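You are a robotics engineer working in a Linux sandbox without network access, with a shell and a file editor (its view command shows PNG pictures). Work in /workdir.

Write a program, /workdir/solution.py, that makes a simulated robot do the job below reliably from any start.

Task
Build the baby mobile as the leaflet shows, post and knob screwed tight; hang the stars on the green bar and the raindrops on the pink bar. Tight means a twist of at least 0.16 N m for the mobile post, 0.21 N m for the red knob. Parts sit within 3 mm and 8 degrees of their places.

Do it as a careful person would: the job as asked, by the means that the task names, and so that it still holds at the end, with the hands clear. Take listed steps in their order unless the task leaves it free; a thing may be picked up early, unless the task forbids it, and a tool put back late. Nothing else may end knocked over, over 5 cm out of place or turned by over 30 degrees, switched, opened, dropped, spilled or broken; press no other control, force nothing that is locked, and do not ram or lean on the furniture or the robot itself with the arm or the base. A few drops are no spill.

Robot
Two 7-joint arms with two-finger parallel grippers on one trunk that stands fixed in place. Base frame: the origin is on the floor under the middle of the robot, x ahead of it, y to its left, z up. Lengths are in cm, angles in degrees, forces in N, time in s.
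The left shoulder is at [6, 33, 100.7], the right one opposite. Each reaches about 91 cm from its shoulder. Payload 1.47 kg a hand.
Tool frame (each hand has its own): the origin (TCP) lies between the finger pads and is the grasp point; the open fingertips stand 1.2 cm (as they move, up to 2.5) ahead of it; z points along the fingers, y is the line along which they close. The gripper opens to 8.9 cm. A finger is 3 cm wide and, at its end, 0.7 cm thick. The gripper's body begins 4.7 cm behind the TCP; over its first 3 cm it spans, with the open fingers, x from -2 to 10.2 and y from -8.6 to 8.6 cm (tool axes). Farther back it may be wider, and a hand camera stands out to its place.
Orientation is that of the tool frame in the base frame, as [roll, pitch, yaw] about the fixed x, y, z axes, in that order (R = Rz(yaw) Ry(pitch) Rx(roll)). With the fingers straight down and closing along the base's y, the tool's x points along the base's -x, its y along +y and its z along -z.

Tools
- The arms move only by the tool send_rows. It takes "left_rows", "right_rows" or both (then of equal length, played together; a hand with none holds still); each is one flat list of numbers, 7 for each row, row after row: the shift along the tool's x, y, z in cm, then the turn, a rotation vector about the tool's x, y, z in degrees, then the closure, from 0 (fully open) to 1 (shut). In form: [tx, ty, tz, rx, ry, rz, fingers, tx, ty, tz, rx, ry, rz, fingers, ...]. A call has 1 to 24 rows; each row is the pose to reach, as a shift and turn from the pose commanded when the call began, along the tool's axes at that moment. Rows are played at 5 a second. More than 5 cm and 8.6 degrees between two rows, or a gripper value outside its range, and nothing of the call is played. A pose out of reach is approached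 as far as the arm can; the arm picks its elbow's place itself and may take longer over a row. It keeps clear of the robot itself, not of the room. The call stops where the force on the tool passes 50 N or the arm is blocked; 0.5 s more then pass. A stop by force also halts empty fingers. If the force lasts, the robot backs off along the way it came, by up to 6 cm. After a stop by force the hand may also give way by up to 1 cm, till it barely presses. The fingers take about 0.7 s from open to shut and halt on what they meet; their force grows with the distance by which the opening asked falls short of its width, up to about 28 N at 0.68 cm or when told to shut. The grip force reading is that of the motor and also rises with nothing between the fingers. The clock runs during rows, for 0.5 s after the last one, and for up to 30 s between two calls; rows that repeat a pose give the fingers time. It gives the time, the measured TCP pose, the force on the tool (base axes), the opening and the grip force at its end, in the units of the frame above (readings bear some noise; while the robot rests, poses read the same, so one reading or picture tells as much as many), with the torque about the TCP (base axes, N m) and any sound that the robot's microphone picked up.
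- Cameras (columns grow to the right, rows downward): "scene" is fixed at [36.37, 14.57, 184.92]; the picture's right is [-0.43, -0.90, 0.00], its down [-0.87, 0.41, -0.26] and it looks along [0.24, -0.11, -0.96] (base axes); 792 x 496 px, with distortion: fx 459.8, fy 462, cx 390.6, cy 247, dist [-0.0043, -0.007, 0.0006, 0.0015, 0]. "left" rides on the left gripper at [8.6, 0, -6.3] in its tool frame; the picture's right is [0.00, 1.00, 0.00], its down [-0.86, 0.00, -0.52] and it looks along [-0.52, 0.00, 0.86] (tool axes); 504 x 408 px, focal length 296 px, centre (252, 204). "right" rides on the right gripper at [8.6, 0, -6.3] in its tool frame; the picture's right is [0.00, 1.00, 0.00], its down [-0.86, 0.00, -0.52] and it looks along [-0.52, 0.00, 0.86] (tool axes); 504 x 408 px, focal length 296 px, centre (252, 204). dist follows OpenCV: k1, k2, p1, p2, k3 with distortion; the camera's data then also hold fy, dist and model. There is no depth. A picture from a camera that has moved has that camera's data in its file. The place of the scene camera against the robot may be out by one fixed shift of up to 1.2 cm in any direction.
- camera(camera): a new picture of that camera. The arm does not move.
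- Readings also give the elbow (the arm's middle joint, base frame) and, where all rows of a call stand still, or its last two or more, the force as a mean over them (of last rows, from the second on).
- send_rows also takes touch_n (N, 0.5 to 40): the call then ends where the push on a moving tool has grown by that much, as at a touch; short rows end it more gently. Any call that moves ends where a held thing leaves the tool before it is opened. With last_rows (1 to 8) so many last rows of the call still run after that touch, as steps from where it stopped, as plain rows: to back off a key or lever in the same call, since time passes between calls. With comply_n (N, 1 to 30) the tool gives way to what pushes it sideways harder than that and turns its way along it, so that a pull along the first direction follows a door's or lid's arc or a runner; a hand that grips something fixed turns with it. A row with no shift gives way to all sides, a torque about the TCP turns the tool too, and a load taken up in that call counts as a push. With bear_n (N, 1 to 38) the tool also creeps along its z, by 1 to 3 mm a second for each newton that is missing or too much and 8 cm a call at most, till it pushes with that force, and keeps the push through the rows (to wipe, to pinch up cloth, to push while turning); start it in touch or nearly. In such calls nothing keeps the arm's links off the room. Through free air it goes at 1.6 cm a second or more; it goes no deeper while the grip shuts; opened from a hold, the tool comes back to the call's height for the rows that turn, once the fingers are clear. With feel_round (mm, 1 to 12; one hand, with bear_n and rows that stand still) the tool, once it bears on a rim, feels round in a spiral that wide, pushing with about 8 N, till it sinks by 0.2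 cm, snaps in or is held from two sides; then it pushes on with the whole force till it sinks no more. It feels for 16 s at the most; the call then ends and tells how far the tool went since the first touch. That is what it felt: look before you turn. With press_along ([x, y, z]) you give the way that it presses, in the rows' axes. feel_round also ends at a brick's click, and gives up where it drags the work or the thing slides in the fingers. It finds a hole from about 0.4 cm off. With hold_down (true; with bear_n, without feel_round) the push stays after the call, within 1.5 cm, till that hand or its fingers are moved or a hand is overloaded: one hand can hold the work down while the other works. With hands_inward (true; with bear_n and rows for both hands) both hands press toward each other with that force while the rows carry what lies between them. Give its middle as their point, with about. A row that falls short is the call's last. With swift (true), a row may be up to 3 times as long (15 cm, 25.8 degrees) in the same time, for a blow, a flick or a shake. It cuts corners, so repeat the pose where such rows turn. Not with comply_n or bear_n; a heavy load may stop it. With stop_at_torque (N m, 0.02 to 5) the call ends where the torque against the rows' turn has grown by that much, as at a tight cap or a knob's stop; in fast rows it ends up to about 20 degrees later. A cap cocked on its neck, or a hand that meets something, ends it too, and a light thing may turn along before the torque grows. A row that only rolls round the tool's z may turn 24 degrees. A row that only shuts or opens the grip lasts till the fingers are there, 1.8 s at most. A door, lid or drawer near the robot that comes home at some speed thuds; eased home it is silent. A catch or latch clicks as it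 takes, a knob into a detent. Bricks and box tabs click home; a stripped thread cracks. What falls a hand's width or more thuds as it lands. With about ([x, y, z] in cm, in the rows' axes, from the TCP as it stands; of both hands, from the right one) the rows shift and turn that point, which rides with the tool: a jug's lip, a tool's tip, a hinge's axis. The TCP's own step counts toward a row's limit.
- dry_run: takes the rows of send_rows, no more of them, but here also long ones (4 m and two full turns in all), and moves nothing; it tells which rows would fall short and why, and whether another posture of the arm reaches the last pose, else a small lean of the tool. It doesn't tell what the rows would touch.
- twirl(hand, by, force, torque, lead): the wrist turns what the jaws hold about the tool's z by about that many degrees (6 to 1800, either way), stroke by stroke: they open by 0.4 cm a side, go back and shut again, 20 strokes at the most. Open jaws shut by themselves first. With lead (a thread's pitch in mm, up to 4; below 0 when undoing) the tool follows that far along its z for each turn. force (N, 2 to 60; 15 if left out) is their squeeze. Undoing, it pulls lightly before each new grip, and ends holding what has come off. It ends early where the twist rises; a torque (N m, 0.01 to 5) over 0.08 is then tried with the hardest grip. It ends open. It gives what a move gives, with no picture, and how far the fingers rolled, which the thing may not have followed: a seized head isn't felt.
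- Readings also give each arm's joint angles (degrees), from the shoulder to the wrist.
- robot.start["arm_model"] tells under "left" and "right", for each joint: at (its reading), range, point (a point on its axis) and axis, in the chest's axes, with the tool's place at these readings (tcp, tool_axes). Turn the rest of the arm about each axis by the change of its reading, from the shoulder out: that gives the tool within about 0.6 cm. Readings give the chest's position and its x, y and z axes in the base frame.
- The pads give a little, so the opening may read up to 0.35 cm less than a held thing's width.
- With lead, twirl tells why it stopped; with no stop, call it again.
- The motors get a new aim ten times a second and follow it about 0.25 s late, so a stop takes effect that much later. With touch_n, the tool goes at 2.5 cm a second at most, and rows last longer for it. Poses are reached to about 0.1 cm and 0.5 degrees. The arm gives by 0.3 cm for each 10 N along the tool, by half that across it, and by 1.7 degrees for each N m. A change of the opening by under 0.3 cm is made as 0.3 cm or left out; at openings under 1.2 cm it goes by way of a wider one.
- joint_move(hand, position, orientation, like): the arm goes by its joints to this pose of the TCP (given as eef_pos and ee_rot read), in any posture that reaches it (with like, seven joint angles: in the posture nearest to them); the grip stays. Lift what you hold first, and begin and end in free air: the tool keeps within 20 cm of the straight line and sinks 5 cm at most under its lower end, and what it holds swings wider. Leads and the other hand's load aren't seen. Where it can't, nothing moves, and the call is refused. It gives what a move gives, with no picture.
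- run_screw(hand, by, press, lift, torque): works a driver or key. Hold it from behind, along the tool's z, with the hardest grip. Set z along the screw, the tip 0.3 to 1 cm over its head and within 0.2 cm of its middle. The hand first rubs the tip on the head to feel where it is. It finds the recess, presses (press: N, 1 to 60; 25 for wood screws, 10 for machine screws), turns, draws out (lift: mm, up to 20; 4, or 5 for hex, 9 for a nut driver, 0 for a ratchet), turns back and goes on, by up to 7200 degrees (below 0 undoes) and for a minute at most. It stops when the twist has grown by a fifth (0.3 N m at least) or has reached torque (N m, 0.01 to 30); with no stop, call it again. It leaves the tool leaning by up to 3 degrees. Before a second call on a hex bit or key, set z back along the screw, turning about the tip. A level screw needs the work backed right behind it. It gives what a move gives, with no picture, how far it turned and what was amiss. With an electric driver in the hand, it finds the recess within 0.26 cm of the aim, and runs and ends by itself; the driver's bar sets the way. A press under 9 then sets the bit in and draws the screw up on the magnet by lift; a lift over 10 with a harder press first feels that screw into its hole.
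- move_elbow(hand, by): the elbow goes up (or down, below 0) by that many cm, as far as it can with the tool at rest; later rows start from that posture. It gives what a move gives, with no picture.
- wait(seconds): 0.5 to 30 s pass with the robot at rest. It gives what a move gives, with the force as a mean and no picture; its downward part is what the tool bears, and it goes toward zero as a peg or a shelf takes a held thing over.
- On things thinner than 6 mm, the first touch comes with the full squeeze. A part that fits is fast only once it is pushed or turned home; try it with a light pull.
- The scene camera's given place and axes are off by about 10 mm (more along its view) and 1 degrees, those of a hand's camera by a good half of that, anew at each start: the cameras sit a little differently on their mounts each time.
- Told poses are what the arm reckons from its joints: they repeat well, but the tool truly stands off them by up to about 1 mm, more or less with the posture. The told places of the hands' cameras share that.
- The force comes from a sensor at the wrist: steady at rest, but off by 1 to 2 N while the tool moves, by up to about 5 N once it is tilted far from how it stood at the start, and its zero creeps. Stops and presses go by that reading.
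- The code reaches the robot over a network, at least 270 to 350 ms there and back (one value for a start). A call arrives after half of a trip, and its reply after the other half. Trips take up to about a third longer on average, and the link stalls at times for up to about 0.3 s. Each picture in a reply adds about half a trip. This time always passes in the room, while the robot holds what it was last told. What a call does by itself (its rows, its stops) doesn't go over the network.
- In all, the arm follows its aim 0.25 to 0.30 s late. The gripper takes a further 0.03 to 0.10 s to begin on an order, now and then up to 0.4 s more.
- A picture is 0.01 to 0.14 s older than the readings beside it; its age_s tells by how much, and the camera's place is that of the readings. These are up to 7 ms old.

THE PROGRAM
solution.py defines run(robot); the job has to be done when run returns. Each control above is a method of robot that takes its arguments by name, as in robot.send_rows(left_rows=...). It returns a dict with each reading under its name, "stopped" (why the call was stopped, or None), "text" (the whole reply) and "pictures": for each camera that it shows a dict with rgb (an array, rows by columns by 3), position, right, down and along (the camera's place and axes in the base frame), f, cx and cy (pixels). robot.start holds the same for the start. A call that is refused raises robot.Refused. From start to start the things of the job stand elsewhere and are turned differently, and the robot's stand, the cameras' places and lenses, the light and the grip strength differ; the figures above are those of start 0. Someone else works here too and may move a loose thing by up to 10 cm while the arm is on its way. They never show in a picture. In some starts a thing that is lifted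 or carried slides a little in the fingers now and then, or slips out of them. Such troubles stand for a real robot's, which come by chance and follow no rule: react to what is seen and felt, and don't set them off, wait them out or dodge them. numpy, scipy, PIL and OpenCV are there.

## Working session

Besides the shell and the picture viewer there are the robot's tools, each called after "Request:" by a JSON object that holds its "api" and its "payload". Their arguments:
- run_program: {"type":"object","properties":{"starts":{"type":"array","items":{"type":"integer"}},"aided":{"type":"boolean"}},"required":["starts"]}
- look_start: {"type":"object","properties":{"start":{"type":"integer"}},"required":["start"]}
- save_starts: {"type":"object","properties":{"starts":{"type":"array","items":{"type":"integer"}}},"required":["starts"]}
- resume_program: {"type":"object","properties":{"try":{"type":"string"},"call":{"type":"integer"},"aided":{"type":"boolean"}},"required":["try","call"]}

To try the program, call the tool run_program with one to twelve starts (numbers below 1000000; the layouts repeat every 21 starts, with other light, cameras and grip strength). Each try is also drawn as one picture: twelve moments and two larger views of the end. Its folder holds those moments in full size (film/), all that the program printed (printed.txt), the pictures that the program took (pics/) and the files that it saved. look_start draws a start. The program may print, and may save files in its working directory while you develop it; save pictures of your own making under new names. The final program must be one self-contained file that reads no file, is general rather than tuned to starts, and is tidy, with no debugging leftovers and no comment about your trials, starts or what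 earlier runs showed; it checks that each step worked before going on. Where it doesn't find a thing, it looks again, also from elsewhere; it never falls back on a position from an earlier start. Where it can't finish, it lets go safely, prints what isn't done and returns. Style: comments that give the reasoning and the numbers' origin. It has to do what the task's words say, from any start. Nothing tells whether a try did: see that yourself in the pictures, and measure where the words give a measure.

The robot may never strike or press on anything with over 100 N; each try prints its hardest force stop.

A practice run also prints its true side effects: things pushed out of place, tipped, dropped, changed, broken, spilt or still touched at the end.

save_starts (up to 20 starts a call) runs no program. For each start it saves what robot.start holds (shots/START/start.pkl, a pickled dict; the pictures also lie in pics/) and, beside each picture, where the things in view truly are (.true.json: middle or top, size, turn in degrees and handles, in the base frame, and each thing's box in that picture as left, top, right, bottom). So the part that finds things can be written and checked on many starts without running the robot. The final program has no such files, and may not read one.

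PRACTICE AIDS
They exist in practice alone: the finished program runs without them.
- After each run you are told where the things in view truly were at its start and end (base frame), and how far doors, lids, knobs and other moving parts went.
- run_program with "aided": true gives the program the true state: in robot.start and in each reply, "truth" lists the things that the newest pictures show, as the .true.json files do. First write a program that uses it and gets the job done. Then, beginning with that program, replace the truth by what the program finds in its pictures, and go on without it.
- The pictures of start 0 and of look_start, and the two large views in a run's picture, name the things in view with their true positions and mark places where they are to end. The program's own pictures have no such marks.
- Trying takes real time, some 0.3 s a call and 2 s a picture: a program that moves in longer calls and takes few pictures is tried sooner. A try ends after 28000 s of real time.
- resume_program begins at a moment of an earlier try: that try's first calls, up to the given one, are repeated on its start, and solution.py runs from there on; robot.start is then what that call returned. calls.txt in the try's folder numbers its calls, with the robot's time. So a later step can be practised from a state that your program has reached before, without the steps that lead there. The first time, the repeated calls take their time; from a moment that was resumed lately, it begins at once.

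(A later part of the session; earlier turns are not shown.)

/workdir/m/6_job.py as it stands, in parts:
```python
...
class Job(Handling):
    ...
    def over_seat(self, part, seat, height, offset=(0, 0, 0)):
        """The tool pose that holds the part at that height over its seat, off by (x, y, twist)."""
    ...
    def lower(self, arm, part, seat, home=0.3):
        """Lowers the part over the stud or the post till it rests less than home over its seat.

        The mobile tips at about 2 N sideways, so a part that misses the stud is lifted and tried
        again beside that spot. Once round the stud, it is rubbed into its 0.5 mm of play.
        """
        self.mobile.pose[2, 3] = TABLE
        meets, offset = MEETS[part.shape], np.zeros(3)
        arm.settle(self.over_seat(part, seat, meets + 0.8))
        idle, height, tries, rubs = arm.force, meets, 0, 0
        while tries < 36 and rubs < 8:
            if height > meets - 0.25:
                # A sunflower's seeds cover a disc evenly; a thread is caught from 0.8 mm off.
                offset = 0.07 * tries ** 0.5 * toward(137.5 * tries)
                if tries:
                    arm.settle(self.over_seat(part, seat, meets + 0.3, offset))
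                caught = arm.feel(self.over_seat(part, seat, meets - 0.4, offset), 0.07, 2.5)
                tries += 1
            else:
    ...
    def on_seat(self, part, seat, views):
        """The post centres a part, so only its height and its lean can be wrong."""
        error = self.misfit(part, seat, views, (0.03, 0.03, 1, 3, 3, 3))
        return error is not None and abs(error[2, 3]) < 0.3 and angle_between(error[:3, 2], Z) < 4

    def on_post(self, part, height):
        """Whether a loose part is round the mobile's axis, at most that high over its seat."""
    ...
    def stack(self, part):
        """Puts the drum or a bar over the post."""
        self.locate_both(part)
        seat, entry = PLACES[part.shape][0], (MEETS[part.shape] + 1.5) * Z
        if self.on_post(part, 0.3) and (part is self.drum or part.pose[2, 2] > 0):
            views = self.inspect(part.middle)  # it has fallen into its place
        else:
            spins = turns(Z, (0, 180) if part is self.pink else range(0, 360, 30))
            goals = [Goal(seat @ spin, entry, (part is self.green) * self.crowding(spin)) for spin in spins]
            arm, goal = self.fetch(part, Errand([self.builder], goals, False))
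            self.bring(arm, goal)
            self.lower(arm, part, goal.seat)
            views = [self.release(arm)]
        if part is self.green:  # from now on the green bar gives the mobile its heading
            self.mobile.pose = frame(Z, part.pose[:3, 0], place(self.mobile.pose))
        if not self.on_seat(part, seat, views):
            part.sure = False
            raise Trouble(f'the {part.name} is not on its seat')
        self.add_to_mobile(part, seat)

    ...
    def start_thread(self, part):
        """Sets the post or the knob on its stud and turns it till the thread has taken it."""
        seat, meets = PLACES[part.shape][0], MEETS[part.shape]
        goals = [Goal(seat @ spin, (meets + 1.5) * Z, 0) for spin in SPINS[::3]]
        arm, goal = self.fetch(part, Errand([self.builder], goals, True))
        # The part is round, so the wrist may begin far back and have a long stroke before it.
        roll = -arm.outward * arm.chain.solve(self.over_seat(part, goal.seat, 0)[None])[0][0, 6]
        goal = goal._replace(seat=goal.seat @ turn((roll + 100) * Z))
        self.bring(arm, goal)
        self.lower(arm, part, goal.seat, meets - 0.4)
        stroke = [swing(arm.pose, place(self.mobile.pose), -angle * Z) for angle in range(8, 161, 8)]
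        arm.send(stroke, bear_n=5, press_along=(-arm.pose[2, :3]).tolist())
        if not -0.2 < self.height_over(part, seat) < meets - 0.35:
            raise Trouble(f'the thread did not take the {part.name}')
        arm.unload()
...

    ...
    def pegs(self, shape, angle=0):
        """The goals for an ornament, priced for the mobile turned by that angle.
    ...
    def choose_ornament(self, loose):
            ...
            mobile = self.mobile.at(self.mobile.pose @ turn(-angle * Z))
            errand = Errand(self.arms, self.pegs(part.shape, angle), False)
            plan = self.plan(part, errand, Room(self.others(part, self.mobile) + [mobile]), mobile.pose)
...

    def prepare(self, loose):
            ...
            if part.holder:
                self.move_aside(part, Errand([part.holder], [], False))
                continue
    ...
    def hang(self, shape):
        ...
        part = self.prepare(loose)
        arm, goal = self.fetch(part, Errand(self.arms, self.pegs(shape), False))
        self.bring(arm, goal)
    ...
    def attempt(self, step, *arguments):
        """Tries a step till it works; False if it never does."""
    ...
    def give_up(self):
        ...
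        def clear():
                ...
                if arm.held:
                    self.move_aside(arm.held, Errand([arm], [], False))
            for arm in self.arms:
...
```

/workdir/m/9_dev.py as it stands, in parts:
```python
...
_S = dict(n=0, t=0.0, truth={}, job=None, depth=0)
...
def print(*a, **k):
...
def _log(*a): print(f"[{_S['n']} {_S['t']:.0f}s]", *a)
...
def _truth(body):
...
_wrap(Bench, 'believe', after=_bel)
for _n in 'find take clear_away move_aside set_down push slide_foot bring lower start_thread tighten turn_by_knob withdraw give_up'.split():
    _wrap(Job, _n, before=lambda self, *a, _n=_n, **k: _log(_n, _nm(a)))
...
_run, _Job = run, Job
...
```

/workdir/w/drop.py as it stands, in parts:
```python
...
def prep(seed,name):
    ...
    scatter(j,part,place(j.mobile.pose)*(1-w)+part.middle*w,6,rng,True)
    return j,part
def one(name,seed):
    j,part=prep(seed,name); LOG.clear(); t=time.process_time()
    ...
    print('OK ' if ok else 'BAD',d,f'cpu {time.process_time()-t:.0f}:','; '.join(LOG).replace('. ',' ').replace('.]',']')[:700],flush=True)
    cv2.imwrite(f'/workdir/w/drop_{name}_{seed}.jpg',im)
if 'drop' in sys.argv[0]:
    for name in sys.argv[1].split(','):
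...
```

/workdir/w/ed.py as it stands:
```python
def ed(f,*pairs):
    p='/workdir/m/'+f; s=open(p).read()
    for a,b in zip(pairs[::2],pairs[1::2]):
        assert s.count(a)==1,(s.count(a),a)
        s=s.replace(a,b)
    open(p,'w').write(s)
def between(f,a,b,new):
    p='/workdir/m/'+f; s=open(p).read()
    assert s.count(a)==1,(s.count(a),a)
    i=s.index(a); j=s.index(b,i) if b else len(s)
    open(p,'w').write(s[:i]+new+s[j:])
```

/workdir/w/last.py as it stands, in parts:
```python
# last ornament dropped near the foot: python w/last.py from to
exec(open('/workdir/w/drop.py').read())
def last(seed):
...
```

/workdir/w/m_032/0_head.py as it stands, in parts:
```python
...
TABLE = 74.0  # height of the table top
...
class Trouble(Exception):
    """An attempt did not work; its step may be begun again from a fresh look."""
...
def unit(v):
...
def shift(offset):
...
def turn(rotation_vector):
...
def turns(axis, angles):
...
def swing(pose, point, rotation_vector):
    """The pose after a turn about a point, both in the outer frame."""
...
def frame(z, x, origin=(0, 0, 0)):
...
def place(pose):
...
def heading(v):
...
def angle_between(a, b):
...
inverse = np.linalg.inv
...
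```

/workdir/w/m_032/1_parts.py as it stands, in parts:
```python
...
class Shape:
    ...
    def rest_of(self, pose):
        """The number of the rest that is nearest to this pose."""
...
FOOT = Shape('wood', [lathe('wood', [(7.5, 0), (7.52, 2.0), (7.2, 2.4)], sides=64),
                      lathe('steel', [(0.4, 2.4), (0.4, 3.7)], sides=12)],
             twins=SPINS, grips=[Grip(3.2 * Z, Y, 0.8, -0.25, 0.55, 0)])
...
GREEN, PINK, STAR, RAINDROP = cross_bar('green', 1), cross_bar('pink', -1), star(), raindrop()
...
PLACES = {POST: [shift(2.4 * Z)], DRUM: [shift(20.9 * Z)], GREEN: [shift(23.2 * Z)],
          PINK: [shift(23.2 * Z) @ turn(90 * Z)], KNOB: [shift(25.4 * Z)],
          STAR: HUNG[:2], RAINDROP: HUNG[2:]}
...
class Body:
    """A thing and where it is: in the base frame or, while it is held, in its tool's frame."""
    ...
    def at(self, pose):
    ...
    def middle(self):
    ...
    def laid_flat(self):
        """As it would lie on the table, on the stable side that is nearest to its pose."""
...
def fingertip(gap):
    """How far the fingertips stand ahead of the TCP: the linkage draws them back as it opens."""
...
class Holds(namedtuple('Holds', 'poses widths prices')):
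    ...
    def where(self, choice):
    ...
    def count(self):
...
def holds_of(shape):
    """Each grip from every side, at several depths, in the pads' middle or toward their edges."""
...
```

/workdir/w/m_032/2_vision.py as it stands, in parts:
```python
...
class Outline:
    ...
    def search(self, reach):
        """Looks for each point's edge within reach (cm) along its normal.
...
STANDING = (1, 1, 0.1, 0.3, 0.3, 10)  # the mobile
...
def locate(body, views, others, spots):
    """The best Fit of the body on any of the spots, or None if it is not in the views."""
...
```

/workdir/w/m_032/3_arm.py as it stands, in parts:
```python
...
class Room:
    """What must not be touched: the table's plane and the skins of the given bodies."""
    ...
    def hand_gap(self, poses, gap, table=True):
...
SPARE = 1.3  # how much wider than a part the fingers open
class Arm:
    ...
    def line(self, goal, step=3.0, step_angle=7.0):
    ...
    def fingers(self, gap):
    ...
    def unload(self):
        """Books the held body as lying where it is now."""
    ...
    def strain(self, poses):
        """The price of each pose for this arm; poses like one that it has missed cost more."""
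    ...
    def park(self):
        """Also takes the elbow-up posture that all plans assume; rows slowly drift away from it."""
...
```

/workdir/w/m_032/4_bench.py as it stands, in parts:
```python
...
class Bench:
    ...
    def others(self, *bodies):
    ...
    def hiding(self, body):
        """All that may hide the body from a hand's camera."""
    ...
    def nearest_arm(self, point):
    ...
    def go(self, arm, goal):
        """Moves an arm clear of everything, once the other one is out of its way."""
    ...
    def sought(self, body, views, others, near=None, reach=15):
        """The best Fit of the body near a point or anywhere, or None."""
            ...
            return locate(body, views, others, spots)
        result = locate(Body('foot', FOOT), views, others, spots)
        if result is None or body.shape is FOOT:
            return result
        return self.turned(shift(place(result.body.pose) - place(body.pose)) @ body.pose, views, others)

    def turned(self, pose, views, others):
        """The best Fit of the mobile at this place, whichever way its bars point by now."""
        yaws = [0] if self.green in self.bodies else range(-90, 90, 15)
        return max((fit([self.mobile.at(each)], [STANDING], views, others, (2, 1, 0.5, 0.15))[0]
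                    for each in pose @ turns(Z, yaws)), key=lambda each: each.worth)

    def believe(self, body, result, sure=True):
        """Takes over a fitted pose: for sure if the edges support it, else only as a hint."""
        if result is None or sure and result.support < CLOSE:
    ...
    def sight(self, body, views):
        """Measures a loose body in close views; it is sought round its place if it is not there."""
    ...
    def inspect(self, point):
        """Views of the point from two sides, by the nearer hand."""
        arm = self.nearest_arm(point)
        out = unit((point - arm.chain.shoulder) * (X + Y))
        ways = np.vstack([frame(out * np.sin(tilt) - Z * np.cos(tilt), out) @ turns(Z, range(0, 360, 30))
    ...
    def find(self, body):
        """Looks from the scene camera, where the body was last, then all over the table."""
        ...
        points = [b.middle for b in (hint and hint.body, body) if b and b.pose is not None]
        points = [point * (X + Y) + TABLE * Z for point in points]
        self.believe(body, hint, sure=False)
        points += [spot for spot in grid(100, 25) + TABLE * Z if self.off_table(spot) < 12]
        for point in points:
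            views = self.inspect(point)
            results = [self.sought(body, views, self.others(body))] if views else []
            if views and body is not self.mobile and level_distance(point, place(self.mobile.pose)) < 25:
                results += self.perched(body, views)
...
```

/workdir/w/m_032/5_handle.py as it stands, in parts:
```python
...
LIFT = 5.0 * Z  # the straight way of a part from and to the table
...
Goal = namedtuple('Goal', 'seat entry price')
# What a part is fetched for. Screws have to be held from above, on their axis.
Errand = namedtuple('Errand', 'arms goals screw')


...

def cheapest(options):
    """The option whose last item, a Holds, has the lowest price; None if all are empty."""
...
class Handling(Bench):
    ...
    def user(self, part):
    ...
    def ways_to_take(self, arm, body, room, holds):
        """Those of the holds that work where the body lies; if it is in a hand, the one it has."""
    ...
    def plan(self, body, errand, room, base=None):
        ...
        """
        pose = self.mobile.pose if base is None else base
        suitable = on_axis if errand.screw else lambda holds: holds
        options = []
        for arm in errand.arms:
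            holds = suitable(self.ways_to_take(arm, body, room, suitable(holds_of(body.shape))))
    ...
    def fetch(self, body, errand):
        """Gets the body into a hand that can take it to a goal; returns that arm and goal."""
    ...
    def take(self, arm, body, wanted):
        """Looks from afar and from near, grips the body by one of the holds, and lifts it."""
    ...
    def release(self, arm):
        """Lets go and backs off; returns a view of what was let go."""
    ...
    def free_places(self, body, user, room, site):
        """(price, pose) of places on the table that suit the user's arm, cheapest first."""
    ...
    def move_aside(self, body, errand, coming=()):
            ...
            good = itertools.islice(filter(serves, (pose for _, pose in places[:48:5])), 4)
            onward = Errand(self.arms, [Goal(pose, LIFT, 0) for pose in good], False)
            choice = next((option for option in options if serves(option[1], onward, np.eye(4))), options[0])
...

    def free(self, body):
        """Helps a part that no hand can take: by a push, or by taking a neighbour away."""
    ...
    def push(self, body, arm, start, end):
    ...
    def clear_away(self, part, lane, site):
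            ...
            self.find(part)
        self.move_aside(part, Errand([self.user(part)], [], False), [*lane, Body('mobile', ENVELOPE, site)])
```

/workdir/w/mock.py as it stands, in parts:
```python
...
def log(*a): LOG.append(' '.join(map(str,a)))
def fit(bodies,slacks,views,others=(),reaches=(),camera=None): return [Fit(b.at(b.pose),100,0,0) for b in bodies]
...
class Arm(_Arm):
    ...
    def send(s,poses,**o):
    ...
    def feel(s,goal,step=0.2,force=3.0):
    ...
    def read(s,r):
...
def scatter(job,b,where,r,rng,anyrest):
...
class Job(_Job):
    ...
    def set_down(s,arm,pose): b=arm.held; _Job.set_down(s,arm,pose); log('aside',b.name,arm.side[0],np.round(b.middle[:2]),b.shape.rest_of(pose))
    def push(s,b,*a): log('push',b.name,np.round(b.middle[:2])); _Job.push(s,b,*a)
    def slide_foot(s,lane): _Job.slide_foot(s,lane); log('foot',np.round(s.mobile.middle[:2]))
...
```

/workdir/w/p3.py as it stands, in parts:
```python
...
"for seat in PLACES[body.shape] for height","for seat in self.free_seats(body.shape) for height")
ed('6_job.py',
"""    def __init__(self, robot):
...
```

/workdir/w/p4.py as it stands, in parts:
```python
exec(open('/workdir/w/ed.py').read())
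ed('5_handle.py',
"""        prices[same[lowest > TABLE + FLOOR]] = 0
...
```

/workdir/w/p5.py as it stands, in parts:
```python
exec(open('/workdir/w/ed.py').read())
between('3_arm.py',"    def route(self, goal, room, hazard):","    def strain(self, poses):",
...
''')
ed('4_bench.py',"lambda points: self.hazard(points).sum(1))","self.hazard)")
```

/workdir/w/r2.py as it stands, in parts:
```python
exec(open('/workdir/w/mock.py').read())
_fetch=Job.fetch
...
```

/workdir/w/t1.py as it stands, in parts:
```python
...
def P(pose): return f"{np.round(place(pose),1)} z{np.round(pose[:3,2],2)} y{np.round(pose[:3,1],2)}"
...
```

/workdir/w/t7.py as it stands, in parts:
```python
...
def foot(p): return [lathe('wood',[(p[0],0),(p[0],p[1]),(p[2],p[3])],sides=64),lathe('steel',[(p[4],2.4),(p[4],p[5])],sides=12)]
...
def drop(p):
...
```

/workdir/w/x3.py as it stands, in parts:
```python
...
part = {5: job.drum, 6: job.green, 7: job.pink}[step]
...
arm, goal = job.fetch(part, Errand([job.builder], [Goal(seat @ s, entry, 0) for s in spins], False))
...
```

```bash
cd /workdir; cat > w/e1.py <<'EOF'
exec(open('/workdir/w/ed.py').read())
ed('6_job.py', "while tries < 36 and rubs < 8:", "while tries < 36 and rubs < 10:")
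# --- finding the mobile again
ed('4_bench.py',
'''        result = locate(Body('foot', FOOT), views, others, spots)
        if result is None or body.shape is FOOT:
            return result
        return self.turned(shift(place(result.body.pose) - place(body.pose)) @ body.pose, views, others)
''',
'''        foot = locate(Body('foot', FOOT), views, others, spots)
        if body.shape is FOOT:
            return foot
        # The bars may hide the foot, so the mobile is also tried where it stood.
        return max((self.turned(shift(place(each.pose) - place(body.pose)) @ body.pose, views, others)
                    for each in [body] + ([foot.body] if foot else [])), key=lambda each: each.worth)
''',
'''        yaws = [0] if self.green in self.bodies else range(-90, 90, 15)
        return max((fit([self.mobile.at(each)], [STANDING], views, others, (2, 1, 0.5, 0.15))[0]
                    for each in pose @ turns(Z, yaws)), key=lambda each: each.worth)
''',
'''        yaws = [0] if self.green in self.bodies else range(-90, 90, 15)
        fits = [fit([self.mobile.at(each)], [STANDING], views, others, (2, 1, 0.5, 0.15))[0]
                for each in pose @ turns(Z, yaws)]
        # Where the bars do not show, all headings fit alike, and the given one is kept.
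        return max(zip(fits, yaws), key=lambda each: each[0].worth * (1 if each[1] else 1.1))[0]
''',
'''        """Views of the point from two sides, by the nearer hand."""
        arm = self.nearest_arm(point)
        out =''',
'''        """Views of the point from two sides, by the nearer hand unless its load is in the way."""
        first, second = sorted(self.arms, key=lambda arm: (bool(arm.held), arm is not self.nearest_arm(point)))
        return self.look_at(first, point) or self.look_at(second, point)

    def look_at(self, arm, point):
        out =''',
'''        points = [point * (X + Y) + TABLE * Z for point in points]
''', '',
'''        for point in points:
            views = self.inspect(point)
            results = [self.sought(body, views, self.others(body))] if views else []
''',
'''        for point in points:
            views = self.inspect(point * (X + Y) + (TABLE + (body is self.mobile) * body.shape.centre[2]) * Z)
            results = [self.sought(body, views, self.hiding(body))] if views else []
''')
# --- errands name the holds that suit them
ed('5_handle.py',
'''# What a part is fetched for. Screws have to be held from above, on their axis.
Errand = namedtuple('Errand', 'arms goals screw')
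''',
'''# What a part is fetched for: by which arms, to which goals, and a choice of the holds that suit.
Errand = namedtuple('Errand', 'arms goals suitable', defaults=((), lambda holds: holds))
''',
'''        pose = self.mobile.pose if base is None else base
        suitable = on_axis if errand.screw else lambda holds: holds
        options = []
''',
'''        pose, suitable, options = self.mobile.pose if base is None else base, errand.suitable, []
''',
"[Goal(pose, LIFT, 0) for pose in good], False)", "[Goal(pose, LIFT, 0) for pose in good])",
"Errand([self.user(part)], [], False)", "Errand([self.user(part)])",
'''def cheapest(options):''',
'''def by_end(holds):
    """The holds near a bar's +x end that come from its underside, slanting toward its middle."""
    along = holds.poses[:, :3, 2]
    tips = place(holds.poses) + fingertip(2.4) * along
    return holds.where((tips[:, 0] > 6.9) & (along[:, 0] < -0.45) & (along[:, 2] > 0.45))


def on_end(pose, angle=68):
    """A lying bar's pose with its +x end raised by that angle, about the bead at its other end."""
    return pose @ swing(np.eye(4), -13.1 * X, -angle * Y)


def laying_arc(pose, hold):
    """The tool's way from a bar that stands on its end, till the bar lies and the tool is upright."""
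    start = on_end(pose) @ hold
    upright = unit(np.cross(Z, start[:3, 2])) * angle_between(start[:3, 2], -Z)
    pads = [place(on_end(pose, angle) @ shift((8.3, 0, -0.3))) for angle in range(68, 3, -4)]
    return np.array([shift(point - pads[0]) @ swing(start, pads[0], min(k / 13, 1) * upright)
                     for k, point in enumerate(pads)])


def cheapest(options):''',
'''    def free(self, body):''',
'''    def turn_over(self, bar):
        """Rights a bar that lies upside down, which no grip on the table can do by itself.

        Held by one end, it is stood on its other end, a little past upright. Then the hand comes
        down in an arc, and the bar swings between the pads till it lies on its proper side.
        """
        arm, room, goals = self.builder, Room(self.others(bar)), []
        usual = frame(Z - X, -Z, (10, 0, -2))  # a hold at 45 degrees, the camera away from the table
        for price, pose in self.free_places(bar, arm, room, place(self.mobile.pose)):
            arc = laying_arc(pose, usual)
            if pose[2, 2] > 0.9 and room.hand_gap(arc, 2.4 + SPARE, False).min() > 1:
                goals.append(Goal(inverse(self.mobile.pose) @ on_end(pose), LIFT, price + arm.strain(arc).max()))
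        goals = sorted((goal for goal in goals if goal.price < np.inf), key=lambda goal: goal.price)[:12]
        if not goals:
            raise Trouble(f'there is no room to turn the {bar.name} over')
        pose = on_end(self.mobile.pose @ self.fetch(bar, Errand([arm], goals, by_end))[1].seat, -68)
        arc = laying_arc(pose, inverse(bar.pose))
        self.go(arm, shift(LIFT) @ arc[0])
        arm.feel(shift(-Z) @ arc[0], 0.3)
        if not arm.send(arc[1:], touch_n=20):
            arm.feel(shift(-2.5 * Z) @ arc[-1], 0.15, 6)
        view = self.release(arm)
        bar.pose = pose
        self.sight(bar, [view])

    def free(self, body):''')
ed('6_job.py',
'''        else:
            spins = turns(Z, (0, 180)''',
'''        else:
            if part is not self.drum and part.pose[2, 2] * (-1 if part.holder else 1) < -0.4:
                self.turn_over(part)
            spins = turns(Z, (0, 180)''',
"Errand([self.builder], goals, False)", "Errand([self.builder], goals)",
"Errand([self.builder], goals, True)", "Errand([self.builder], goals, on_axis)",
"Errand(self.arms, self.pegs(part.shape, angle), False)", "Errand(self.arms, self.pegs(part.shape, angle))",
"Errand([part.holder], [], False)", "Errand([part.holder])",
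"Errand(self.arms, self.pegs(shape), False)", "Errand(self.arms, self.pegs(shape))",
"Errand([arm], [], False)", "Errand([arm])")
ed('9_dev.py', "set_down push", "set_down turn_over push")
EOF
python w/e1.py && ./mk.sh; grep -n "False)" m/[56]*.py | grep Errand; sed -i 's/, False))$/))/' w/x3.py
python - <<'EOF'
s=open('/workdir/w/mock.py').read()
s=s.replace("    def push(s,b,*a)","    def turn_over(s,b): _Job.turn_over(s,b); log('over',np.round(b.middle[:2]),round(heading(b.pose[:3,0])))\n    def push(s,b,*a)")
open('/workdir/w/mock.py','w').write(s)
s=open('/workdir/w/drop.py').read()
s=s.replace("    return j,part\n","    while os.environ.get('REST') and part.shape.rest_of(part.pose)!=int(os.environ['REST']): scatter(j,part,part.middle,1,rng,True)\n    return j,part\n")
s=s.replace("    cv2.imwrite(f'/workdir/w/drop_{name}_{seed}.jpg',im)","    if not ok: cv2.imwrite(f'/workdir/w/drop_{name}_{seed}.jpg',im)")
open('/workdir/w/drop.py','w').write(s)
EOF
export OMP_NUM_THREADS=1; (REST=2 timeout 500 python w/drop.py pink 0 12 > w/o1.txt 2>&1 &) ; REST=2 timeout 500 python w/drop.py green 12 24 > w/o2.txt 2>&1; sleep 20; cut -c1-330 w/o1.txt w/o2.txt
```

```text
2439 solution.py
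OK  pink 0 at [72. 17.] d20 rest 2 cpu 7: over [63 30] -90
OK  pink 1 at [62. 23.] d19 rest 2 cpu 13: aside pink bar l [62 30] 2; over [62 30] 90
OK  pink 2 at [76.  4.] d19 rest 2 cpu 11: aside pink bar l [65 42] 2; over [65 30] 90
OK  pink 3 at [56. 11.] d14 rest 2 cpu 5: over [58 25] 60
OK  pink 4 at [63.  6.] d11 rest 2 cpu 6: over [65 28] -90
OK  pink 5 at [57. 25.] d21 rest 2 cpu 12: aside pink bar l [60 30] 2; over [60 35] 90
OK  pink 6 at [66. 13.] d12 rest 2 cpu 11: aside pink bar l [62 30] 2; over [63 30] 90
OK  pink 7 at [56. 22.] d19 rest 2 cpu 8: over [60 30] 90
OK  pink 8 at [85. 17.] d41 rest 2 cpu 4: over [63 30] -90
OK  pink 9 at [72. -1.] d14 rest 2 cpu 17: aside pink bar r [55 32] 2; over [65 32] 90
OK  pink 10 at [43. 31.] d13 rest 2 cpu 14: over [45 58] 90
OK  pink 11 at [59. 13.] d13 rest 2 cpu 12: aside pink bar l [62 25] 2; over [63 25] 90
OK  green 12 at [58. -2.] d12 rest 2 cpu 17: aside green bar l [65 40] 2; over [62 42] 90
OK  green 13 at [74. 14.] d29 rest 2 cpu 12: aside green bar l [62 35] 2; over [62 35] 120
OK  green 14 at [66.  4.] d11 rest 2 cpu 14: aside green bar l [62 25] 2; over [63 25] 90
OK  green 15 at [69. 28.] d21 rest 2 cpu 12: aside green bar l [65 35] 2; over [65 35] 90
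OK  green 16 at [73.  2.] d14 rest 2 cpu 11: over [62 53] 150
OK  green 17 at [71. -3.] d14 rest 2 cpu 26: push green bar [71 -3]; aside green bar l [68 32] 2; over [68 32] 90;   slow stack 26
OK  green 18 at [58. 15.] d10 rest 2 cpu 16: aside green bar l [62 50] 2; over [60 58] -60
OK  green 19 at [55. 32.] d28 rest 2 cpu 15: aside green bar l [68 32] 2; over [68 33] 90
OK  green 20 at [61. 16.] d13 rest 2 cpu 8: over [55 48] 90
OK  green 21 at [70. 20.] d21 rest 2 cpu 8: over [62 50] 120
OK  green 22 at [66. 22.] d19 rest 2 cpu 14: aside green bar l [62 52] 2; over [62 55] 120
OK  green 23 at [73.  6.] d17 rest 2 cpu 12: aside green bar l [65 38] 2; over [62 28] 90
```

```bash
cd /workdir; w/C 032_start109 | grep -m3 pink; cat > w/cfg.json <<'EOF'
{"views":1,"until":7,"resume":["/workdir/runs/032_start109/state_423.pkl"]}
EOF
sed -n 420,428p runs/032_start109/calls.txt
```

```text
403 7 stack pink bar t 774 [('402', '773.8', 'wait'), ('403', '774.1', 'camera')]
423 7 stack pink bar t 804 [('423', '804.4', 'send_rows')]
722 7 stack pink bar t 1404 [('722', '1403.7', 'send_rows')]
420 797.4 s camera
421 800.0 s send_rows
422 801.3 s send_rows
423 804.4 s send_rows
424 808.3 s send_rows
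425 810.8 s joint_move
426 811.2 s camera
427 815.5 s send_rows
428 816.9 s wait
```

Request:
{"api": "resume_program", "payload": {"try": "032_start109", "call": 423, "aided": true}}

```text
start 109: the program ran to its end; ended at 950 s after 72 calls; force stops 0; side effects: none; picture: runs/037_start109/film.png
truly, at the start (base frame, cm): mobile foot middle [63.3, -7.3, 75.9], turned 106.0 degrees; mobile drum middle [80.1, 20.3, 75.5], turned -78.0 degrees; green cross bar middle [59.3, 19.0, 74.8], turned -89.0 degrees; pink cross bar middle [65.2, 21.0, 74.8], turned -90.0 degrees; wooden star middle [62.3, -23.3, 74.8], turned -89.0 degrees; wooden star middle [80.3, -36.8, 74.8], turned -77.0 degrees; wooden raindrop middle [67.1, -34.6, 74.8], turned -115.0 degrees; wooden raindrop middle [75.9, -21.6, 74.8], turned -106.0 degrees; mobile post middle [71.7, 15.6, 75.6], turned -102.0 degrees; red knob middle [79.2, 0.3, 75.4], turned 50.0 degrees
truly, at the end (base frame, cm): mobile foot middle [62.0, 8.7, 75.9], turned 99.0 degrees; mobile drum middle [62.0, 8.7, 94.9], turned -84.0 degrees; green cross bar middle [62.0, 8.7, 97.2], turned -33.0 degrees; pink cross bar middle [62.0, 8.7, 97.2], turned -123.0 degrees; wooden star middle [62.3, -23.3, 74.8], turned -89.0 degrees; wooden star middle [80.3, -36.8, 74.8], turned -77.0 degrees; wooden raindrop middle [67.1, -34.6, 74.8], turned -115.0 degrees; wooden raindrop middle [75.9, -21.6, 74.8], turned -106.0 degrees; mobile post middle [62.0, 8.7, 87.8], turned -176.0 degrees; red knob middle [53.7, 46.3, 75.4], turned -42.0 degrees
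```

```bash
cd /workdir; W=200 w/L 037_start109 | head -80; ls runs/037_start109 runs/037_start109/film | head -60
```

```text
resumed /workdir/runs/032_start109/state_423.pkl 0.06799378369507923
[423] === STEP 7 stack pink bar
[423] find pink bar
[432] pink bar 0.96 n 491 [65.5 29.74 74.9] [-179.8 -0.1 -166.8] err [-0. 0.14 0.1] ty 13.0 tt 180
[432] turn_over pink bar
[432] take left pink bar 
[436] pink bar 0.96 n 206 [65.53 29.65 74.87] [180. -0.1 -166.9] err [0.03 0.05 0.06] ty 13.0 tt 180
[439] pink bar 0.97 n 409 [65.49 29.65 74.91] [180. -0.4 -166.8] err [-0.01 0.05 0.1] ty 13.0 tt 180
[445] grip left True 2.42/2.4 27.4 [56.26 27.54 77.23] [180. -44.8 12.7] F [-0.3 -0.5 -0.6]
[450] pink bar 0.95 n 146 [5.08 -0. 8.28] [-0.1 43.5 -180.] held err [-0.06 0.04 0.09] ty 13.0 tt 180
[450] in hand [5.09 0. 8.32] [0. 45.2 -180.] first [5.09 -0. 8.27] [-0.1 44.3 -180.] err [-0.02 0.05 0.07] ty 13.0 tt 180
[450] fetched left goal tool [65. 32.46 94.89] [180. 66.8 90.] in hand [5.09 0. 8.32] [0. 45.2 -180.]
[454] send {touch_n: 3.0} stopped in row 19 (left hand): the force on the to [65.06 32.45 94.89] [-179.3 66.6 90.7] F [-0.3 -0.7 -0.4] T [-0.03 -0.03 0.04] h=-10.28
[456] send {touch_n: 6} stopped in row 14 (left hand): the force on the to [65.01 43.74 76.56] [-179.9 0.1 90.1] F [0.1 -0.3 0.2] T [0.14 -0.09 -0.01] h=-28.97
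[460] pink bar 0.96 n 217 [65. 34.19 74.9] [-0. -0.2 89.9] err [-0. 0.09 0.1] ty -90.0 tt 0
[460] take left pink bar 
[463] pink bar 0.97 n 169 [65.02 34.27 74.85] [0. 0.3 90.] err [0.02 0.17 0.06] ty -90.0 tt 0
[466] pink bar 0.98 n 337 [65.02 34.29 74.92] [-0. 0.3 89.9] err [0.02 0.19 0.12] ty -90.0 tt 0
[472] grip left True 2.42/2.4 27.9 [64.99 28.52 76.93] [179.8 0.3 90.2] F [-0.2 0.1 -0.2]
[477] pink bar 0.91 n 108 [5.78 0.03 1.85] [-179.8 0.9 0.3] held err [-0. 0.16 0.25] ty -90.0 tt 0
[477] in hand [5.78 0. 1.98] [180. 0. -0.] first [5.79 0.04 1.83] [-179.8 0.9 0.4] err [-0.04 0.16 0.12] ty -90.0 tt 0
[477] fetched left goal tool [58.88 3.93 99.19] [180. 0. 57.3] in hand [5.78 0. 1.98] [180. 0. -0.]
[477] bring left 
[483] pink bar 0.93 n 123 [5.79 0.02 1.85] [-179.9 0.9 0.2] held err [-0. 0.16 0.24] ty -123.0 tt 0
[483] in hand [5.78 0. 1.98] [180. 0. -0.] first [5.79 0.04 1.83] [-179.8 0.9 0.4] err [-0.02 0.16 0.11] ty -123.0 tt 0
[483] mobile [62.02 8.73 73.98] [0. 0. 147.3] err [0.02 0.03 -0.07] ty 99.0 tt 0
[483] lower left pink bar 
[488] send {touch_n: 2.5} stopped in row 10 (left hand): the force on the to [58.91 3.81 100.06] [-180. 0.1 57.5] F [-0.5 -0.5 -0.1] T [0.1 -0.07 0.] h=0.87
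[489] send {bear_n: 2.5} [58.89 3.89 99.23] [179.7 0. 57.1] F [0. -0.2 1.1] T [0.11 -0.05 -0.02] h=0.05
[491] send {touch_n: 2.5} stopped in row 4 (left hand): the force on the too [58.89 3.89 99.24] [179.8 0.1 57.1] F [0. -0.2 0.2] T [0.06 -0.03 -0.02] h=0.05
[495] misfit pink bar [-0.02 0.01 0.26] [-0.5 0.5 0.] err [0.02 0.03 0.] ty -123.0 tt 0
[495] END cpu 15
runs/037_start109:
calls.txt
film
film.png
log.txt
pics
printed.txt
solution.py
state_423.pkl
view_429.pkl
view_432.pkl
view_436.pkl
view_439.pkl
view_447.pkl
view_450.pkl
view_460.pkl
view_463.pkl
view_466.pkl
view_474.pkl
view_477.pkl
view_480.pkl
view_483.pkl
view_495.pkl

runs/037_start109/film:
00_0s.png
01_31s.png
02_88s.png
03_145s.png
04_191s.png
05_239s.png
06_333s.png
07_417s.png
08_518s.png
09_644s.png
10_854s.png
11_950s.png
```

```bash
cd /workdir; grep -h misfit runs/028_*/log.txt runs/032_*/log.txt | sed 's/\[ */[/g; s/  */ /g' | python3 -c "
import sys,re,collections
D=collections.defaultdict(list)
for l in sys.stdin:
    m=re.search(r'misfit (.*?) (None|\[(.*?)\] \[(.*?)\])',l)
    D[m[1]].append(None if m[2]=='None' else float(m[3].split()[2]))
for k,v in D.items(): print(k,v.count(None),sorted(x for x in v if x is not None))
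"
cat > w/t14.py <<'EOF'
exec(open('/workdir/w/drop.py').read().replace("if 'drop' in sys.argv[0]:","if 0:"))
_b=_Job.bring
def bring(s,arm,goal):
    t=s.over_seat(arm.held,goal.seat,0); log('hold',P(inverse(arm.held.pose)),'toolz',np.round(t[:3,2],2)); _b(s,arm,goal)
_Job.bring=bring
for s in range(int(sys.argv[2]),int(sys.argv[3])): one(sys.argv[1],s)
EOF
export OMP_NUM_THREADS=1; (REST=1 timeout 500 python w/t14.py pink 0 10 > w/o1.txt 2>&1 &) ; REST=1 timeout 500 python w/t14.py green 10 20 > w/o2.txt 2>&1; sleep 10; cut -c1-330 w/o1.txt w/o2.txt; grep -h "bar.*ttilt \(8\|9\)[0-9]$" runs/0[23]*/log.txt | wc -l;  grep -c "bar slipped" runs/0[23]*/log.txt | grep -v ":0"
```

```text
post 0 [-0.03, 0.02, 0.04, 0.04, 0.04, 0.05, 0.06, 0.07, 0.07, 0.08, 0.08, 0.09, 0.1, 0.1, 0.1, 0.1, 0.1, 0.12, 0.12, 0.13, 0.13]
drum 0 [-0.18, -0.14, -0.12, -0.11, -0.11, -0.1, -0.1, -0.1, -0.09, -0.07, -0.07, -0.05, -0.04, -0.04, -0.04, -0.03, -0.02, -0.02, 0.03, 0.04, 0.04]
green bar 0 [-0.21, -0.19, -0.14, -0.13, -0.1, -0.09, -0.09, -0.08, -0.07, -0.07, -0.07, -0.06, -0.06, -0.05, -0.04, 0.01, 0.02, 0.03, 0.03, 0.11, 0.13]
pink bar 0 [0.01, 0.05, 0.06, 0.06, 0.06, 0.07, 0.08, 0.08, 0.1, 0.11, 0.11, 0.12, 0.12, 0.13, 0.14, 0.16, 0.16, 0.18, 0.26]
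knob 0 [-0.21, -0.2, -0.2, -0.19, -0.19, -0.18, -0.18, -0.17, -0.17, -0.16, -0.16, -0.16, -0.15, -0.15, -0.15, -0.14, -0.13, -0.12]
star 0 [-0.41, -0.36, -0.3, -0.26, -0.24, -0.19, -0.17, -0.14, -0.11, -0.11, -0.1, -0.1, -0.09, -0.09, -0.09, -0.06, -0.06, -0.06, -0.06, -0.05, -0.05, -0.05, -0.05, -0.05, -0.04, -0.04, -0.04, -0.0, 0.01, 0.03, 0.03, 0.04, 0.05, 0.05, 0.09, 0.12, 0.17, 0.21]
raindrop 0 [-0.32, -0.18, -0.17, -0.13, -0.12, -0.11, -0.09, -0.09, -0.09, -0.08, -0.07, -0.07, -0.03, -0.03, -0.01, 0.01, 0.02, 0.02, 0.04, 0.05, 0.05, 0.06, 0.07, 0.07, 0.08, 0.08, 0.08, 0.09, 0.11, 0.12, 0.12, 0.14, 0.15, 0.15, 0.18, 0.19, 0.23, 0.24, 0.28, 0.29, 0.3]
11 post [88.   1.3 75.6] [88, 89]
   left all 2 [5.48] [84.9 10.9 78.2] z[ 0.51 -0.11 -0.85] y[0.86 0.14 0.5 ]
   left noleaf 2 [5.48] [84.9 10.9 78.2] z[ 0.51 -0.11 -0.85] y[0.86 0.14 0.5 ]
   left empty 2 [5.48] [84.9 10.9 78.2] z[ 0.51 -0.11 -0.85] y[0.86 0.14 0.5 ]
   right all 0 [] 
   right noleaf 0 [] 
   right empty 0 [] 
5 post [89.7 19.5 75.6] [85, 99]
   left all 18 [3.3] [86.8 25.6 77.9] z[ 0.47  0.19 -0.86] y[0.84 0.21 0.5 ]
   left noleaf 18 [3.3] [86.8 25.6 77.9] z[ 0.47  0.19 -0.86] y[0.84 0.21 0.5 ]
   left empty 18 [3.3] [86.8 25.6 77.9] z[ 0.47  0.19 -0.86] y[0.84 0.21 0.5 ]
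   right all 0 [] 
   right noleaf 0 [] 
   right empty 0 [] 
18 post [88.4  8.8 75.6] [86, 92]
   left all 147 [3.14] [84.7 15.5 77.7] z[ 0.4  -0.3  -0.87] y[0.88 0.41 0.26]
   left noleaf 147 [3.14] [84.7 15.5 77.7] z[ 0.4  -0.3  -0.87] y[0.88 0.41 0.26]
   left empty 153 [3.] [83.4 19.  76.9] z[ 0.37 -0.75 -0.55] y[-0.9  -0.44  0.  ]
   right all 0 [] 
   right noleaf 0 [] 
   right empty 0 [] 
6 pink [87.5 12.8 74.8] [84, 93]
   left all 0 [] 
   left noleaf 0 [] 
   left empty 0 [] 
   right all 0 [] 
   right noleaf 0 [] 
   right empty 0 [] 
8 pink [79.9 10.4 74.8] [77, 86]
   left all 0 [] 
   left noleaf 0 [] 
   left empty 0 [] 
   right all 0 [] 
   right noleaf 0 [] 
   right empty 0 [] 
3 post [87.1 -0.1 75.6] [88, 88]
   left all 49 [3.68] [76.9 -4.6 77.8] z[ 0.5  -0.01 -0.87] y[ 0.44 -0.86  0.26]
   left noleaf 49 [3.68] [76.9 -4.6 77.8] z[ 0.5  -0.01 -0.87] y[ 0.44 -0.86  0.26]
   left empty 64 [3.68] [76.9 -4.6 77.8] z[ 0.5  -0.01 -0.87] y[ 0.44 -0.86  0.26]
   right all 118 [1.85] [80.5 -3.3 77.2] z[ 0.4   0.2  -0.89] y[ 0.44 -0.9   0.  ]
   right noleaf 118 [1.85] [80.5 -3.3 77.2] z[ 0.4   0.2  -0.89] y[ 0.44 -0.9   0.  ]
   right empty 121 [1.85] [80.5 -3.3 77.2] z[ 0.4   0.2  -0.89] y[ 0.44 -0.9   0.  ]
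OK  pink 0 at [72. 16.] d19 rest 1 cpu 3: hold [8.5 2  0 ] z[-0.5  -0.87 -0  ] y[-0  0 -1] toolz [0.94 0.33 0  ]
OK  pink 1 at [60. 25.] d21 rest 1 cpu 3: hold [-6.3  1.9 -0 ] z[ 0.26 -0.97  0  ] y[-0 -0 -1] toolz [0.94 0.33 0  ]
OK  pink 2 at [74.  4.] d18 rest 1 cpu 20: push pink bar [74  4]; aside pink bar r [68 25] 1; hold [8.3 1.6 0 ] z[-0 -1  0] y[ 0 -0  1] toolz [ 0.07 -1    0  ]
OK  pink 3 at [53. 12.] d15 rest 1 cpu 3: hold [6.3 1.9 0 ] z[-0.26 -0.97  0  ] y[ 0 -0  1] toolz [0.96 0.27 0  ]
OK  pink 4 at [65.  7.] d13 rest 1 cpu 2: hold [7.1 1.7 0 ] z[-0.87 -0.5   0  ] y[-0  0 -1] toolz [ 0.17 -0.99  0  ]
OK  pink 5 at [58. 27.] d23 rest 1 cpu 4: hold [7  1.6 0 ] z[-0.87 -0.5  -0  ] y[-0  0 -1] toolz [ 0.65  0.76 -0  ]
OK  pink 6 at [66. 14.] d13 rest 1 cpu 3: hold [-8.3  2.2 -0 ] z[-0 -1 -0] y[-0  0 -1] toolz [0.97 0.24 0  ]
OK  pink 7 at [58. 22.] d19 rest 1 cpu 4: hold [-6.3  1.9  0 ] z[ 0.26 -0.97  0  ] y[-0 -0 -1] toolz [-0.5  -0.87  0  ]
OK  pink 8 at [85. 16.] d40 rest 1 cpu 4: push pink bar [85 16]; push pink bar [80 17]; hold [6.3 1.9 0 ] z[-0.26 -0.97  0  ] y[ 0 -0  1] toolz [ 0.22 -0.98  0  ]
11 post [88.   1.3 75.6] [88, 89]
   left all 2 [5.48] [84.9 10.9 78.2] z[ 0.51 -0.11 -0.85] y[0.86 0.14 0.5 ]
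   left noleaf 2 [5.48] [84.9 10.9 78.2] z[ 0.51 -0.11 -0.85] y[0.86 0.14 0.5 ]
   left empty 2 [5.48] [84.9 10.9 78.2] z[ 0.51 -0.11 -0.85] y[0.86 0.14 0.5 ]
   right all 0 [] 
   right noleaf 0 [] 
   right empty 0 [] 
5 post [89.7 19.5 75.6] [85, 99]
   left all 18 [3.3] [86.8 25.6 77.9] z[ 0.47  0.19 -0.86] y[0.84 0.21 0.5 ]
   left noleaf 18 [3.3] [86.8 25.6 77.9] z[ 0.47  0.19 -0.86] y[0.84 0.21 0.5 ]
   left empty 18 [3.3] [86.8 25.6 77.9] z[ 0.47  0.19 -0.86] y[0.84 0.21 0.5 ]
   right all 0 [] 
   right noleaf 0 [] 
   right empty 0 [] 
18 post [88.4  8.8 75.6] [86, 92]
   left all 147 [3.14] [84.7 15.5 77.7] z[ 0.4  -0.3  -0.87] y[0.88 0.41 0.26]
   left noleaf 147 [3.14] [84.7 15.5 77.7] z[ 0.4  -0.3  -0.87] y[0.88 0.41 0.26]
   left empty 153 [3.] [83.4 19.  76.9] z[ 0.37 -0.75 -0.55] y[-0.9  -0.44  0.  ]
   right all 0 [] 
   right noleaf 0 [] 
   right empty 0 [] 
6 pink [87.5 12.8 74.8] [84, 93]
   left all 0 [] 
   left noleaf 0 [] 
   left empty 0 [] 
   right all 0 [] 
   right noleaf 0 [] 
   right empty 0 [] 
8 pink [79.9 10.4 74.8] [77, 86]
   left all 0 [] 
   left noleaf 0 [] 
   left empty 0 [] 
   right all 0 [] 
   right noleaf 0 [] 
   right empty 0 [] 
3 post [87.1 -0.1 75.6] [88, 88]
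   left all 49 [3.68] [76.9 -4.6 77.8] z[ 0.5  -0.01 -0.87] y[ 0.44 -0.86  0.26]
   left noleaf 49 [3.68] [76.9 -4.6 77.8] z[ 0.5  -0.01 -0.87] y[ 0.44 -0.86  0.26]
   left empty 64 [3.68] [76.9 -4.6 77.8] z[ 0.5  -0.01 -0.87] y[ 0.44 -0.86  0.26]
   right all 118 [1.85] [80.5 -3.3 77.2] z[ 0.4   0.2  -0.89] y[ 0.44 -0.9   0.  ]
   right noleaf 118 [1.85] [80.5 -3.3 77.2] z[ 0.4   0.2  -0.89] y[ 0.44 -0.9   0.  ]
   right empty 121 [1.85] [80.5 -3.3 77.2] z[ 0.4   0.2  -0.89] y[ 0.44 -0.9   0.  ]
OK  green 10 at [43. 32.] d13 rest 1 cpu 5: hold [5.8 1.6 0 ] z[-0 -1 -0] y[-0  0 -1] toolz [-0.24  0.97 -0  ]
OK  green 11 at [61.  9.] d10 rest 1 cpu 3: hold [ 8.3  1.6 -0 ] z[-0 -1 -0] y[-0  0 -1] toolz [0.69 0.72 0  ]
OK  green 12 at [57. -0.] d11 rest 1 cpu 3: hold [5.8 1.6 0 ] z[-0 -1  0] y[ 0 -0  1] toolz [ 0.5  -0.86  0  ]
OK  green 13 at [73. 16.] d30 rest 1 cpu 3: hold [ 5.8  1.6 -0 ] z[-0 -1 -0] y[-0  0 -1] toolz [ 0.98  0.2  -0  ]
OK  green 14 at [65.  6.] d12 rest 1 cpu 3: hold [5.8 1.6 0 ] z[-0 -1 -0] y[-0  0 -1] toolz [0.87 0.49 0  ]
OK  green 15 at [69. 26.] d19 rest 1 cpu 3: hold [-5.8  1.6  0 ] z[-0 -1  0] y[ 0 -0  1] toolz [-0.35 -0.94  0  ]
OK  green 16 at [72.  3.] d13 rest 1 cpu 12: push green bar [72  3]; hold [5.8 1.6 0 ] z[-0 -1 -0] y[-0  0 -1] toolz [0.59 0.81 0  ]
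OK  green 17 at [71. -3.] d14 rest 1 cpu 6: hold [-6.4  2.7  0 ] z[ 0.5  -0.87  0  ] y[ 0 -0  1] toolz [-0.43 -0.9   0  ]
OK  green 18 at [60. 14.] d9 rest 1 cpu 4: hold [-8.3  1.6  0 ] z[-0 -1  0] y[ 0 -0  1] toolz [-0.11 -0.99  0  ]
OK  green 19 at [53. 31.] d27 rest 1 cpu 2: hold [-5.8  1.6  0 ] z[-0 -1  0] y[ 0 -0  1] toolz [-0.48 -0.88  0  ]
0
runs/022_start3/log.txt:2
runs/023_start47/log.txt:2
runs/023_start48/log.txt:2
runs/025_start48/log.txt:1
runs/027_start74/log.txt:2
runs/027_start77/log.txt:2
runs/028_start92/log.txt:4
runs/032_start109/log.txt:8
```

```bash
cd /workdir; python - <<'EOF'
exec(open('/workdir/w/ed.py').read())
ed('6_job.py', "abs(error[2, 3]) < 0.3 and angle_between(error[:3, 2], Z) < 4", "abs(error[2, 3]) < 0.4 and angle_between(error[:3, 2], Z) < 4")
ed('6_job.py', "if self.on_post(part, 0.3) and", "if self.on_post(part, 0.4) and")
EOF
./mk.sh; cat > w/x4.py <<'EOF'
part, arm = job.pink, job.builder
for k in range(3):
    holds = holds_of(PINK)
    holds = job.ways_to_take(arm, part, Room(job.others(part)), holds.where((np.abs(holds.poses[:, 2, 2]) > 0.99) & (np.abs(place(holds.poses)[:, 0]) < 4)))
    job.take(arm, part, holds)
    P = shift((66, 45, TABLE + 7)) @ turn(90 * Z)
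    cands = []
    for yaw in (0, 180):
        for flip in (0, 180):
            for roll in (-80, 80):
                t = P @ turn(yaw * Z) @ turn((flip + roll) * X) @ inverse(part.pose)
                if t[2, 2] < 0: cands.append((arm.strain(t[None])[0], t))
    s, t = min(cands, key=lambda c: c[0])
    job.go(arm, shift(3 * Z) @ t)
    arm.feel(shift(-6 * Z) @ t, 0.3)
    arm.line(shift(0.8 * Z) @ arm.pose)
    arm.unload(); arm.fingers(4.5); arm.line(shift(1 * Z) @ arm.pose @ shift(-5 * Z))
    part.pose = part.laid_flat().pose; part.sure = False
    job.find(part)
    _log('LIES', part.shape.rest_of(part.pose), _truth(part))
    if part.shape.rest_of(part.pose) == 1: break
_S['step'] = 6; _S['from'] = 0
job.attempt(job.stack, part)
EOF
cat > w/cfg.json <<'EOF'
{"views":1,"resume":["/workdir/runs/032_start107/state_402.pkl"],"exp":"/workdir/w/x4.py"}
EOF
```

```text
2439 solution.py
```

Request:
{"api": "resume_program", "payload": {"try": "032_start107", "call": 402, "aided": true}}

```text
start 107: the program ran to its end; ended at 774 s after 20 calls; force stops 0; side effects: none; picture: runs/038_start107/film.png
truly, at the start (base frame, cm): mobile foot middle [67.9, -6.7, 75.9], turned -178.0 degrees; mobile drum middle [85.4, 18.3, 75.5], turned -22.0 degrees; green cross bar middle [64.1, 29.7, 74.8], turned 94.0 degrees; pink cross bar middle [70.2, 21.0, 74.8], turned -90.0 degrees; wooden star middle [68.1, -22.3, 74.8], turned -84.0 degrees; wooden star middle [81.6, -32.7, 74.8], turned -98.0 degrees; wooden raindrop middle [68.1, -32.7, 74.8], turned -95.0 degrees; wooden raindrop middle [80.6, -22.5, 74.8], turned -81.0 degrees; mobile post middle [60.9, 7.8, 75.2], turned 138.0 degrees; red knob middle [74.9, 31.2, 75.4], turned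 174.0 degrees
truly, at the end (base frame, cm): mobile foot middle [66.3, 22.4, 75.9], turned 180.0 degrees; mobile drum middle [66.4, 22.4, 94.9], turned -82.0 degrees; green cross bar middle [66.4, 22.4, 97.2], turned 179.0 degrees; pink cross bar middle [67.4, 45.3, 74.8], turned -86.0 degrees; wooden star middle [68.1, -22.3, 74.8], turned -84.0 degrees; wooden star middle [81.6, -32.7, 74.8], turned -98.0 degrees; wooden raindrop middle [68.1, -32.7, 74.8], turned -95.0 degrees; wooden raindrop middle [80.6, -22.5, 74.8], turned -81.0 degrees; mobile post middle [66.3, 22.4, 87.8], turned -162.0 degrees; red knob middle [74.9, 31.2, 75.4], turned 174.0 degrees
```

```bash
cd /workdir; W=200 w/L 038_start107 | head -100
```

```text
resumed /workdir/runs/032_start107/state_402.pkl 0.05155870949147334
[402] take left pink bar 
[405] pink bar 0.95 n 192 [67.56 42.55 74.86] [0. -0.1 -149.9] err [0.06 0.05 0.06] ty 30.0 tt 0
[408] pink bar 0.97 n 403 [67.54 42.53 74.94] [-0. 0.2 -149.9] err [0.04 0.03 0.15] ty 30.0 tt 0
[414] grip left True 2.40/2.4 28.1 [64.55 40.8 76.97] [-179.8 -0.3 30.4] F [-0.3 -0.5 0.1]
[419] send {touch_n: 3.0} stopped in row 18 (left hand): the force on the to [64.03 48.47 79.44] [-100.1 -0.1 -90.4] F [-0.9 0.9 0.3] T [-0.04 0.03 -0.1] h=-18.11
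[422] find pink bar
[422] no route [32.99 56.02 103.7] [180. 0. 38.7]
[422] slow route 33
Traceback (most recent call last):
 File "solution.py", line 2429, in run
 try: exec(open(_CFG[exp]).read(), dict(globals(), job=job, robot=robot))
 ~~~~^^^^^^^^^^^^^^^^^^^^^^^^^^^^^^^^^^^^^^^^^^^^^^^^^^^^^^^^^^^^^^^^^
 File "<string>", line 19, in <module>
 File "solution.py", line 2358, in g
 r = f(self, *a, **k)
 File "solution.py", line 1391, in find
 self.park(arm)
 ~~~~~~~~~^^^^^
 File "solution.py", line 1242, in park
 self.travel(arm, arm.parking)
 ~~~~~~~~~~~^^^^^^^^^^^^^^^^^^
 File "solution.py", line 1235, in travel
 raise Trouble(fthe {arm.side} arm has no free way)
<run_path>.Trouble: the left arm has no free way
```

```bash
cd /workdir; cat > w/x4.py <<'EOF'
part, arm = job.pink, job.builder
seat, entry = PLACES[PINK][0], 3.5 * Z
goals = [Goal(seat @ s, entry, 0) for s in turns(Z, (0, 180))]
arm, goal = job.fetch(part, Errand([arm], goals))
job.bring(arm, goal); job.lower(arm, part, goal.seat); job.release(arm); part.sure = True
holds = holds_of(PINK)
holds = job.ways_to_take(arm, part, Room(job.others(part)), holds.where(holds.widths < 2))
job.take(arm, part, holds)
job.go(arm, shift(8 * Z - 8 * X) @ arm.pose)
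_S['step'] = 6; _S['from'] = 0
job.attempt(job.stack, part)
for a in job.arms: job.park(a)
EOF
```

```text
(no output)
```

Request:
{"api": "resume_program", "payload": {"try": "032_start107", "call": 402, "aided": true}}

```text
start 107: the program ran to its end; ended at 825 s after 45 calls; force stops 0; side effects: mob bar high is still touched; picture: runs/039_start107/film.png
truly, at the start (base frame, cm): mobile foot middle [67.9, -6.7, 75.9], turned -178.0 degrees; mobile drum middle [85.4, 18.3, 75.5], turned -22.0 degrees; green cross bar middle [64.1, 29.7, 74.8], turned 94.0 degrees; pink cross bar middle [70.2, 21.0, 74.8], turned -90.0 degrees; wooden star middle [68.1, -22.3, 74.8], turned -84.0 degrees; wooden star middle [81.6, -32.7, 74.8], turned -98.0 degrees; wooden raindrop middle [68.1, -32.7, 74.8], turned -95.0 degrees; wooden raindrop middle [80.6, -22.5, 74.8], turned -81.0 degrees; mobile post middle [60.9, 7.8, 75.2], turned 138.0 degrees; red knob middle [74.9, 31.2, 75.4], turned 174.0 degrees
truly, at the end (base frame, cm): mobile foot middle [66.3, 22.4, 75.9], turned 180.0 degrees; mobile drum middle [66.3, 22.3, 94.9], turned -82.0 degrees; green cross bar middle [66.3, 22.3, 97.2], turned 177.0 degrees; pink cross bar middle [66.4, 22.4, 97.7], turned -93.0 degrees; wooden star middle [68.1, -22.3, 74.8], turned -84.0 degrees; wooden star middle [81.6, -32.7, 74.8], turned -98.0 degrees; wooden raindrop middle [68.1, -32.7, 74.8], turned -95.0 degrees; wooden raindrop middle [80.6, -22.5, 74.8], turned -81.0 degrees; mobile post middle [66.3, 22.4, 87.8], turned -163.0 degrees; red knob middle [74.9, 31.2, 75.4], turned 174.0 degrees
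```

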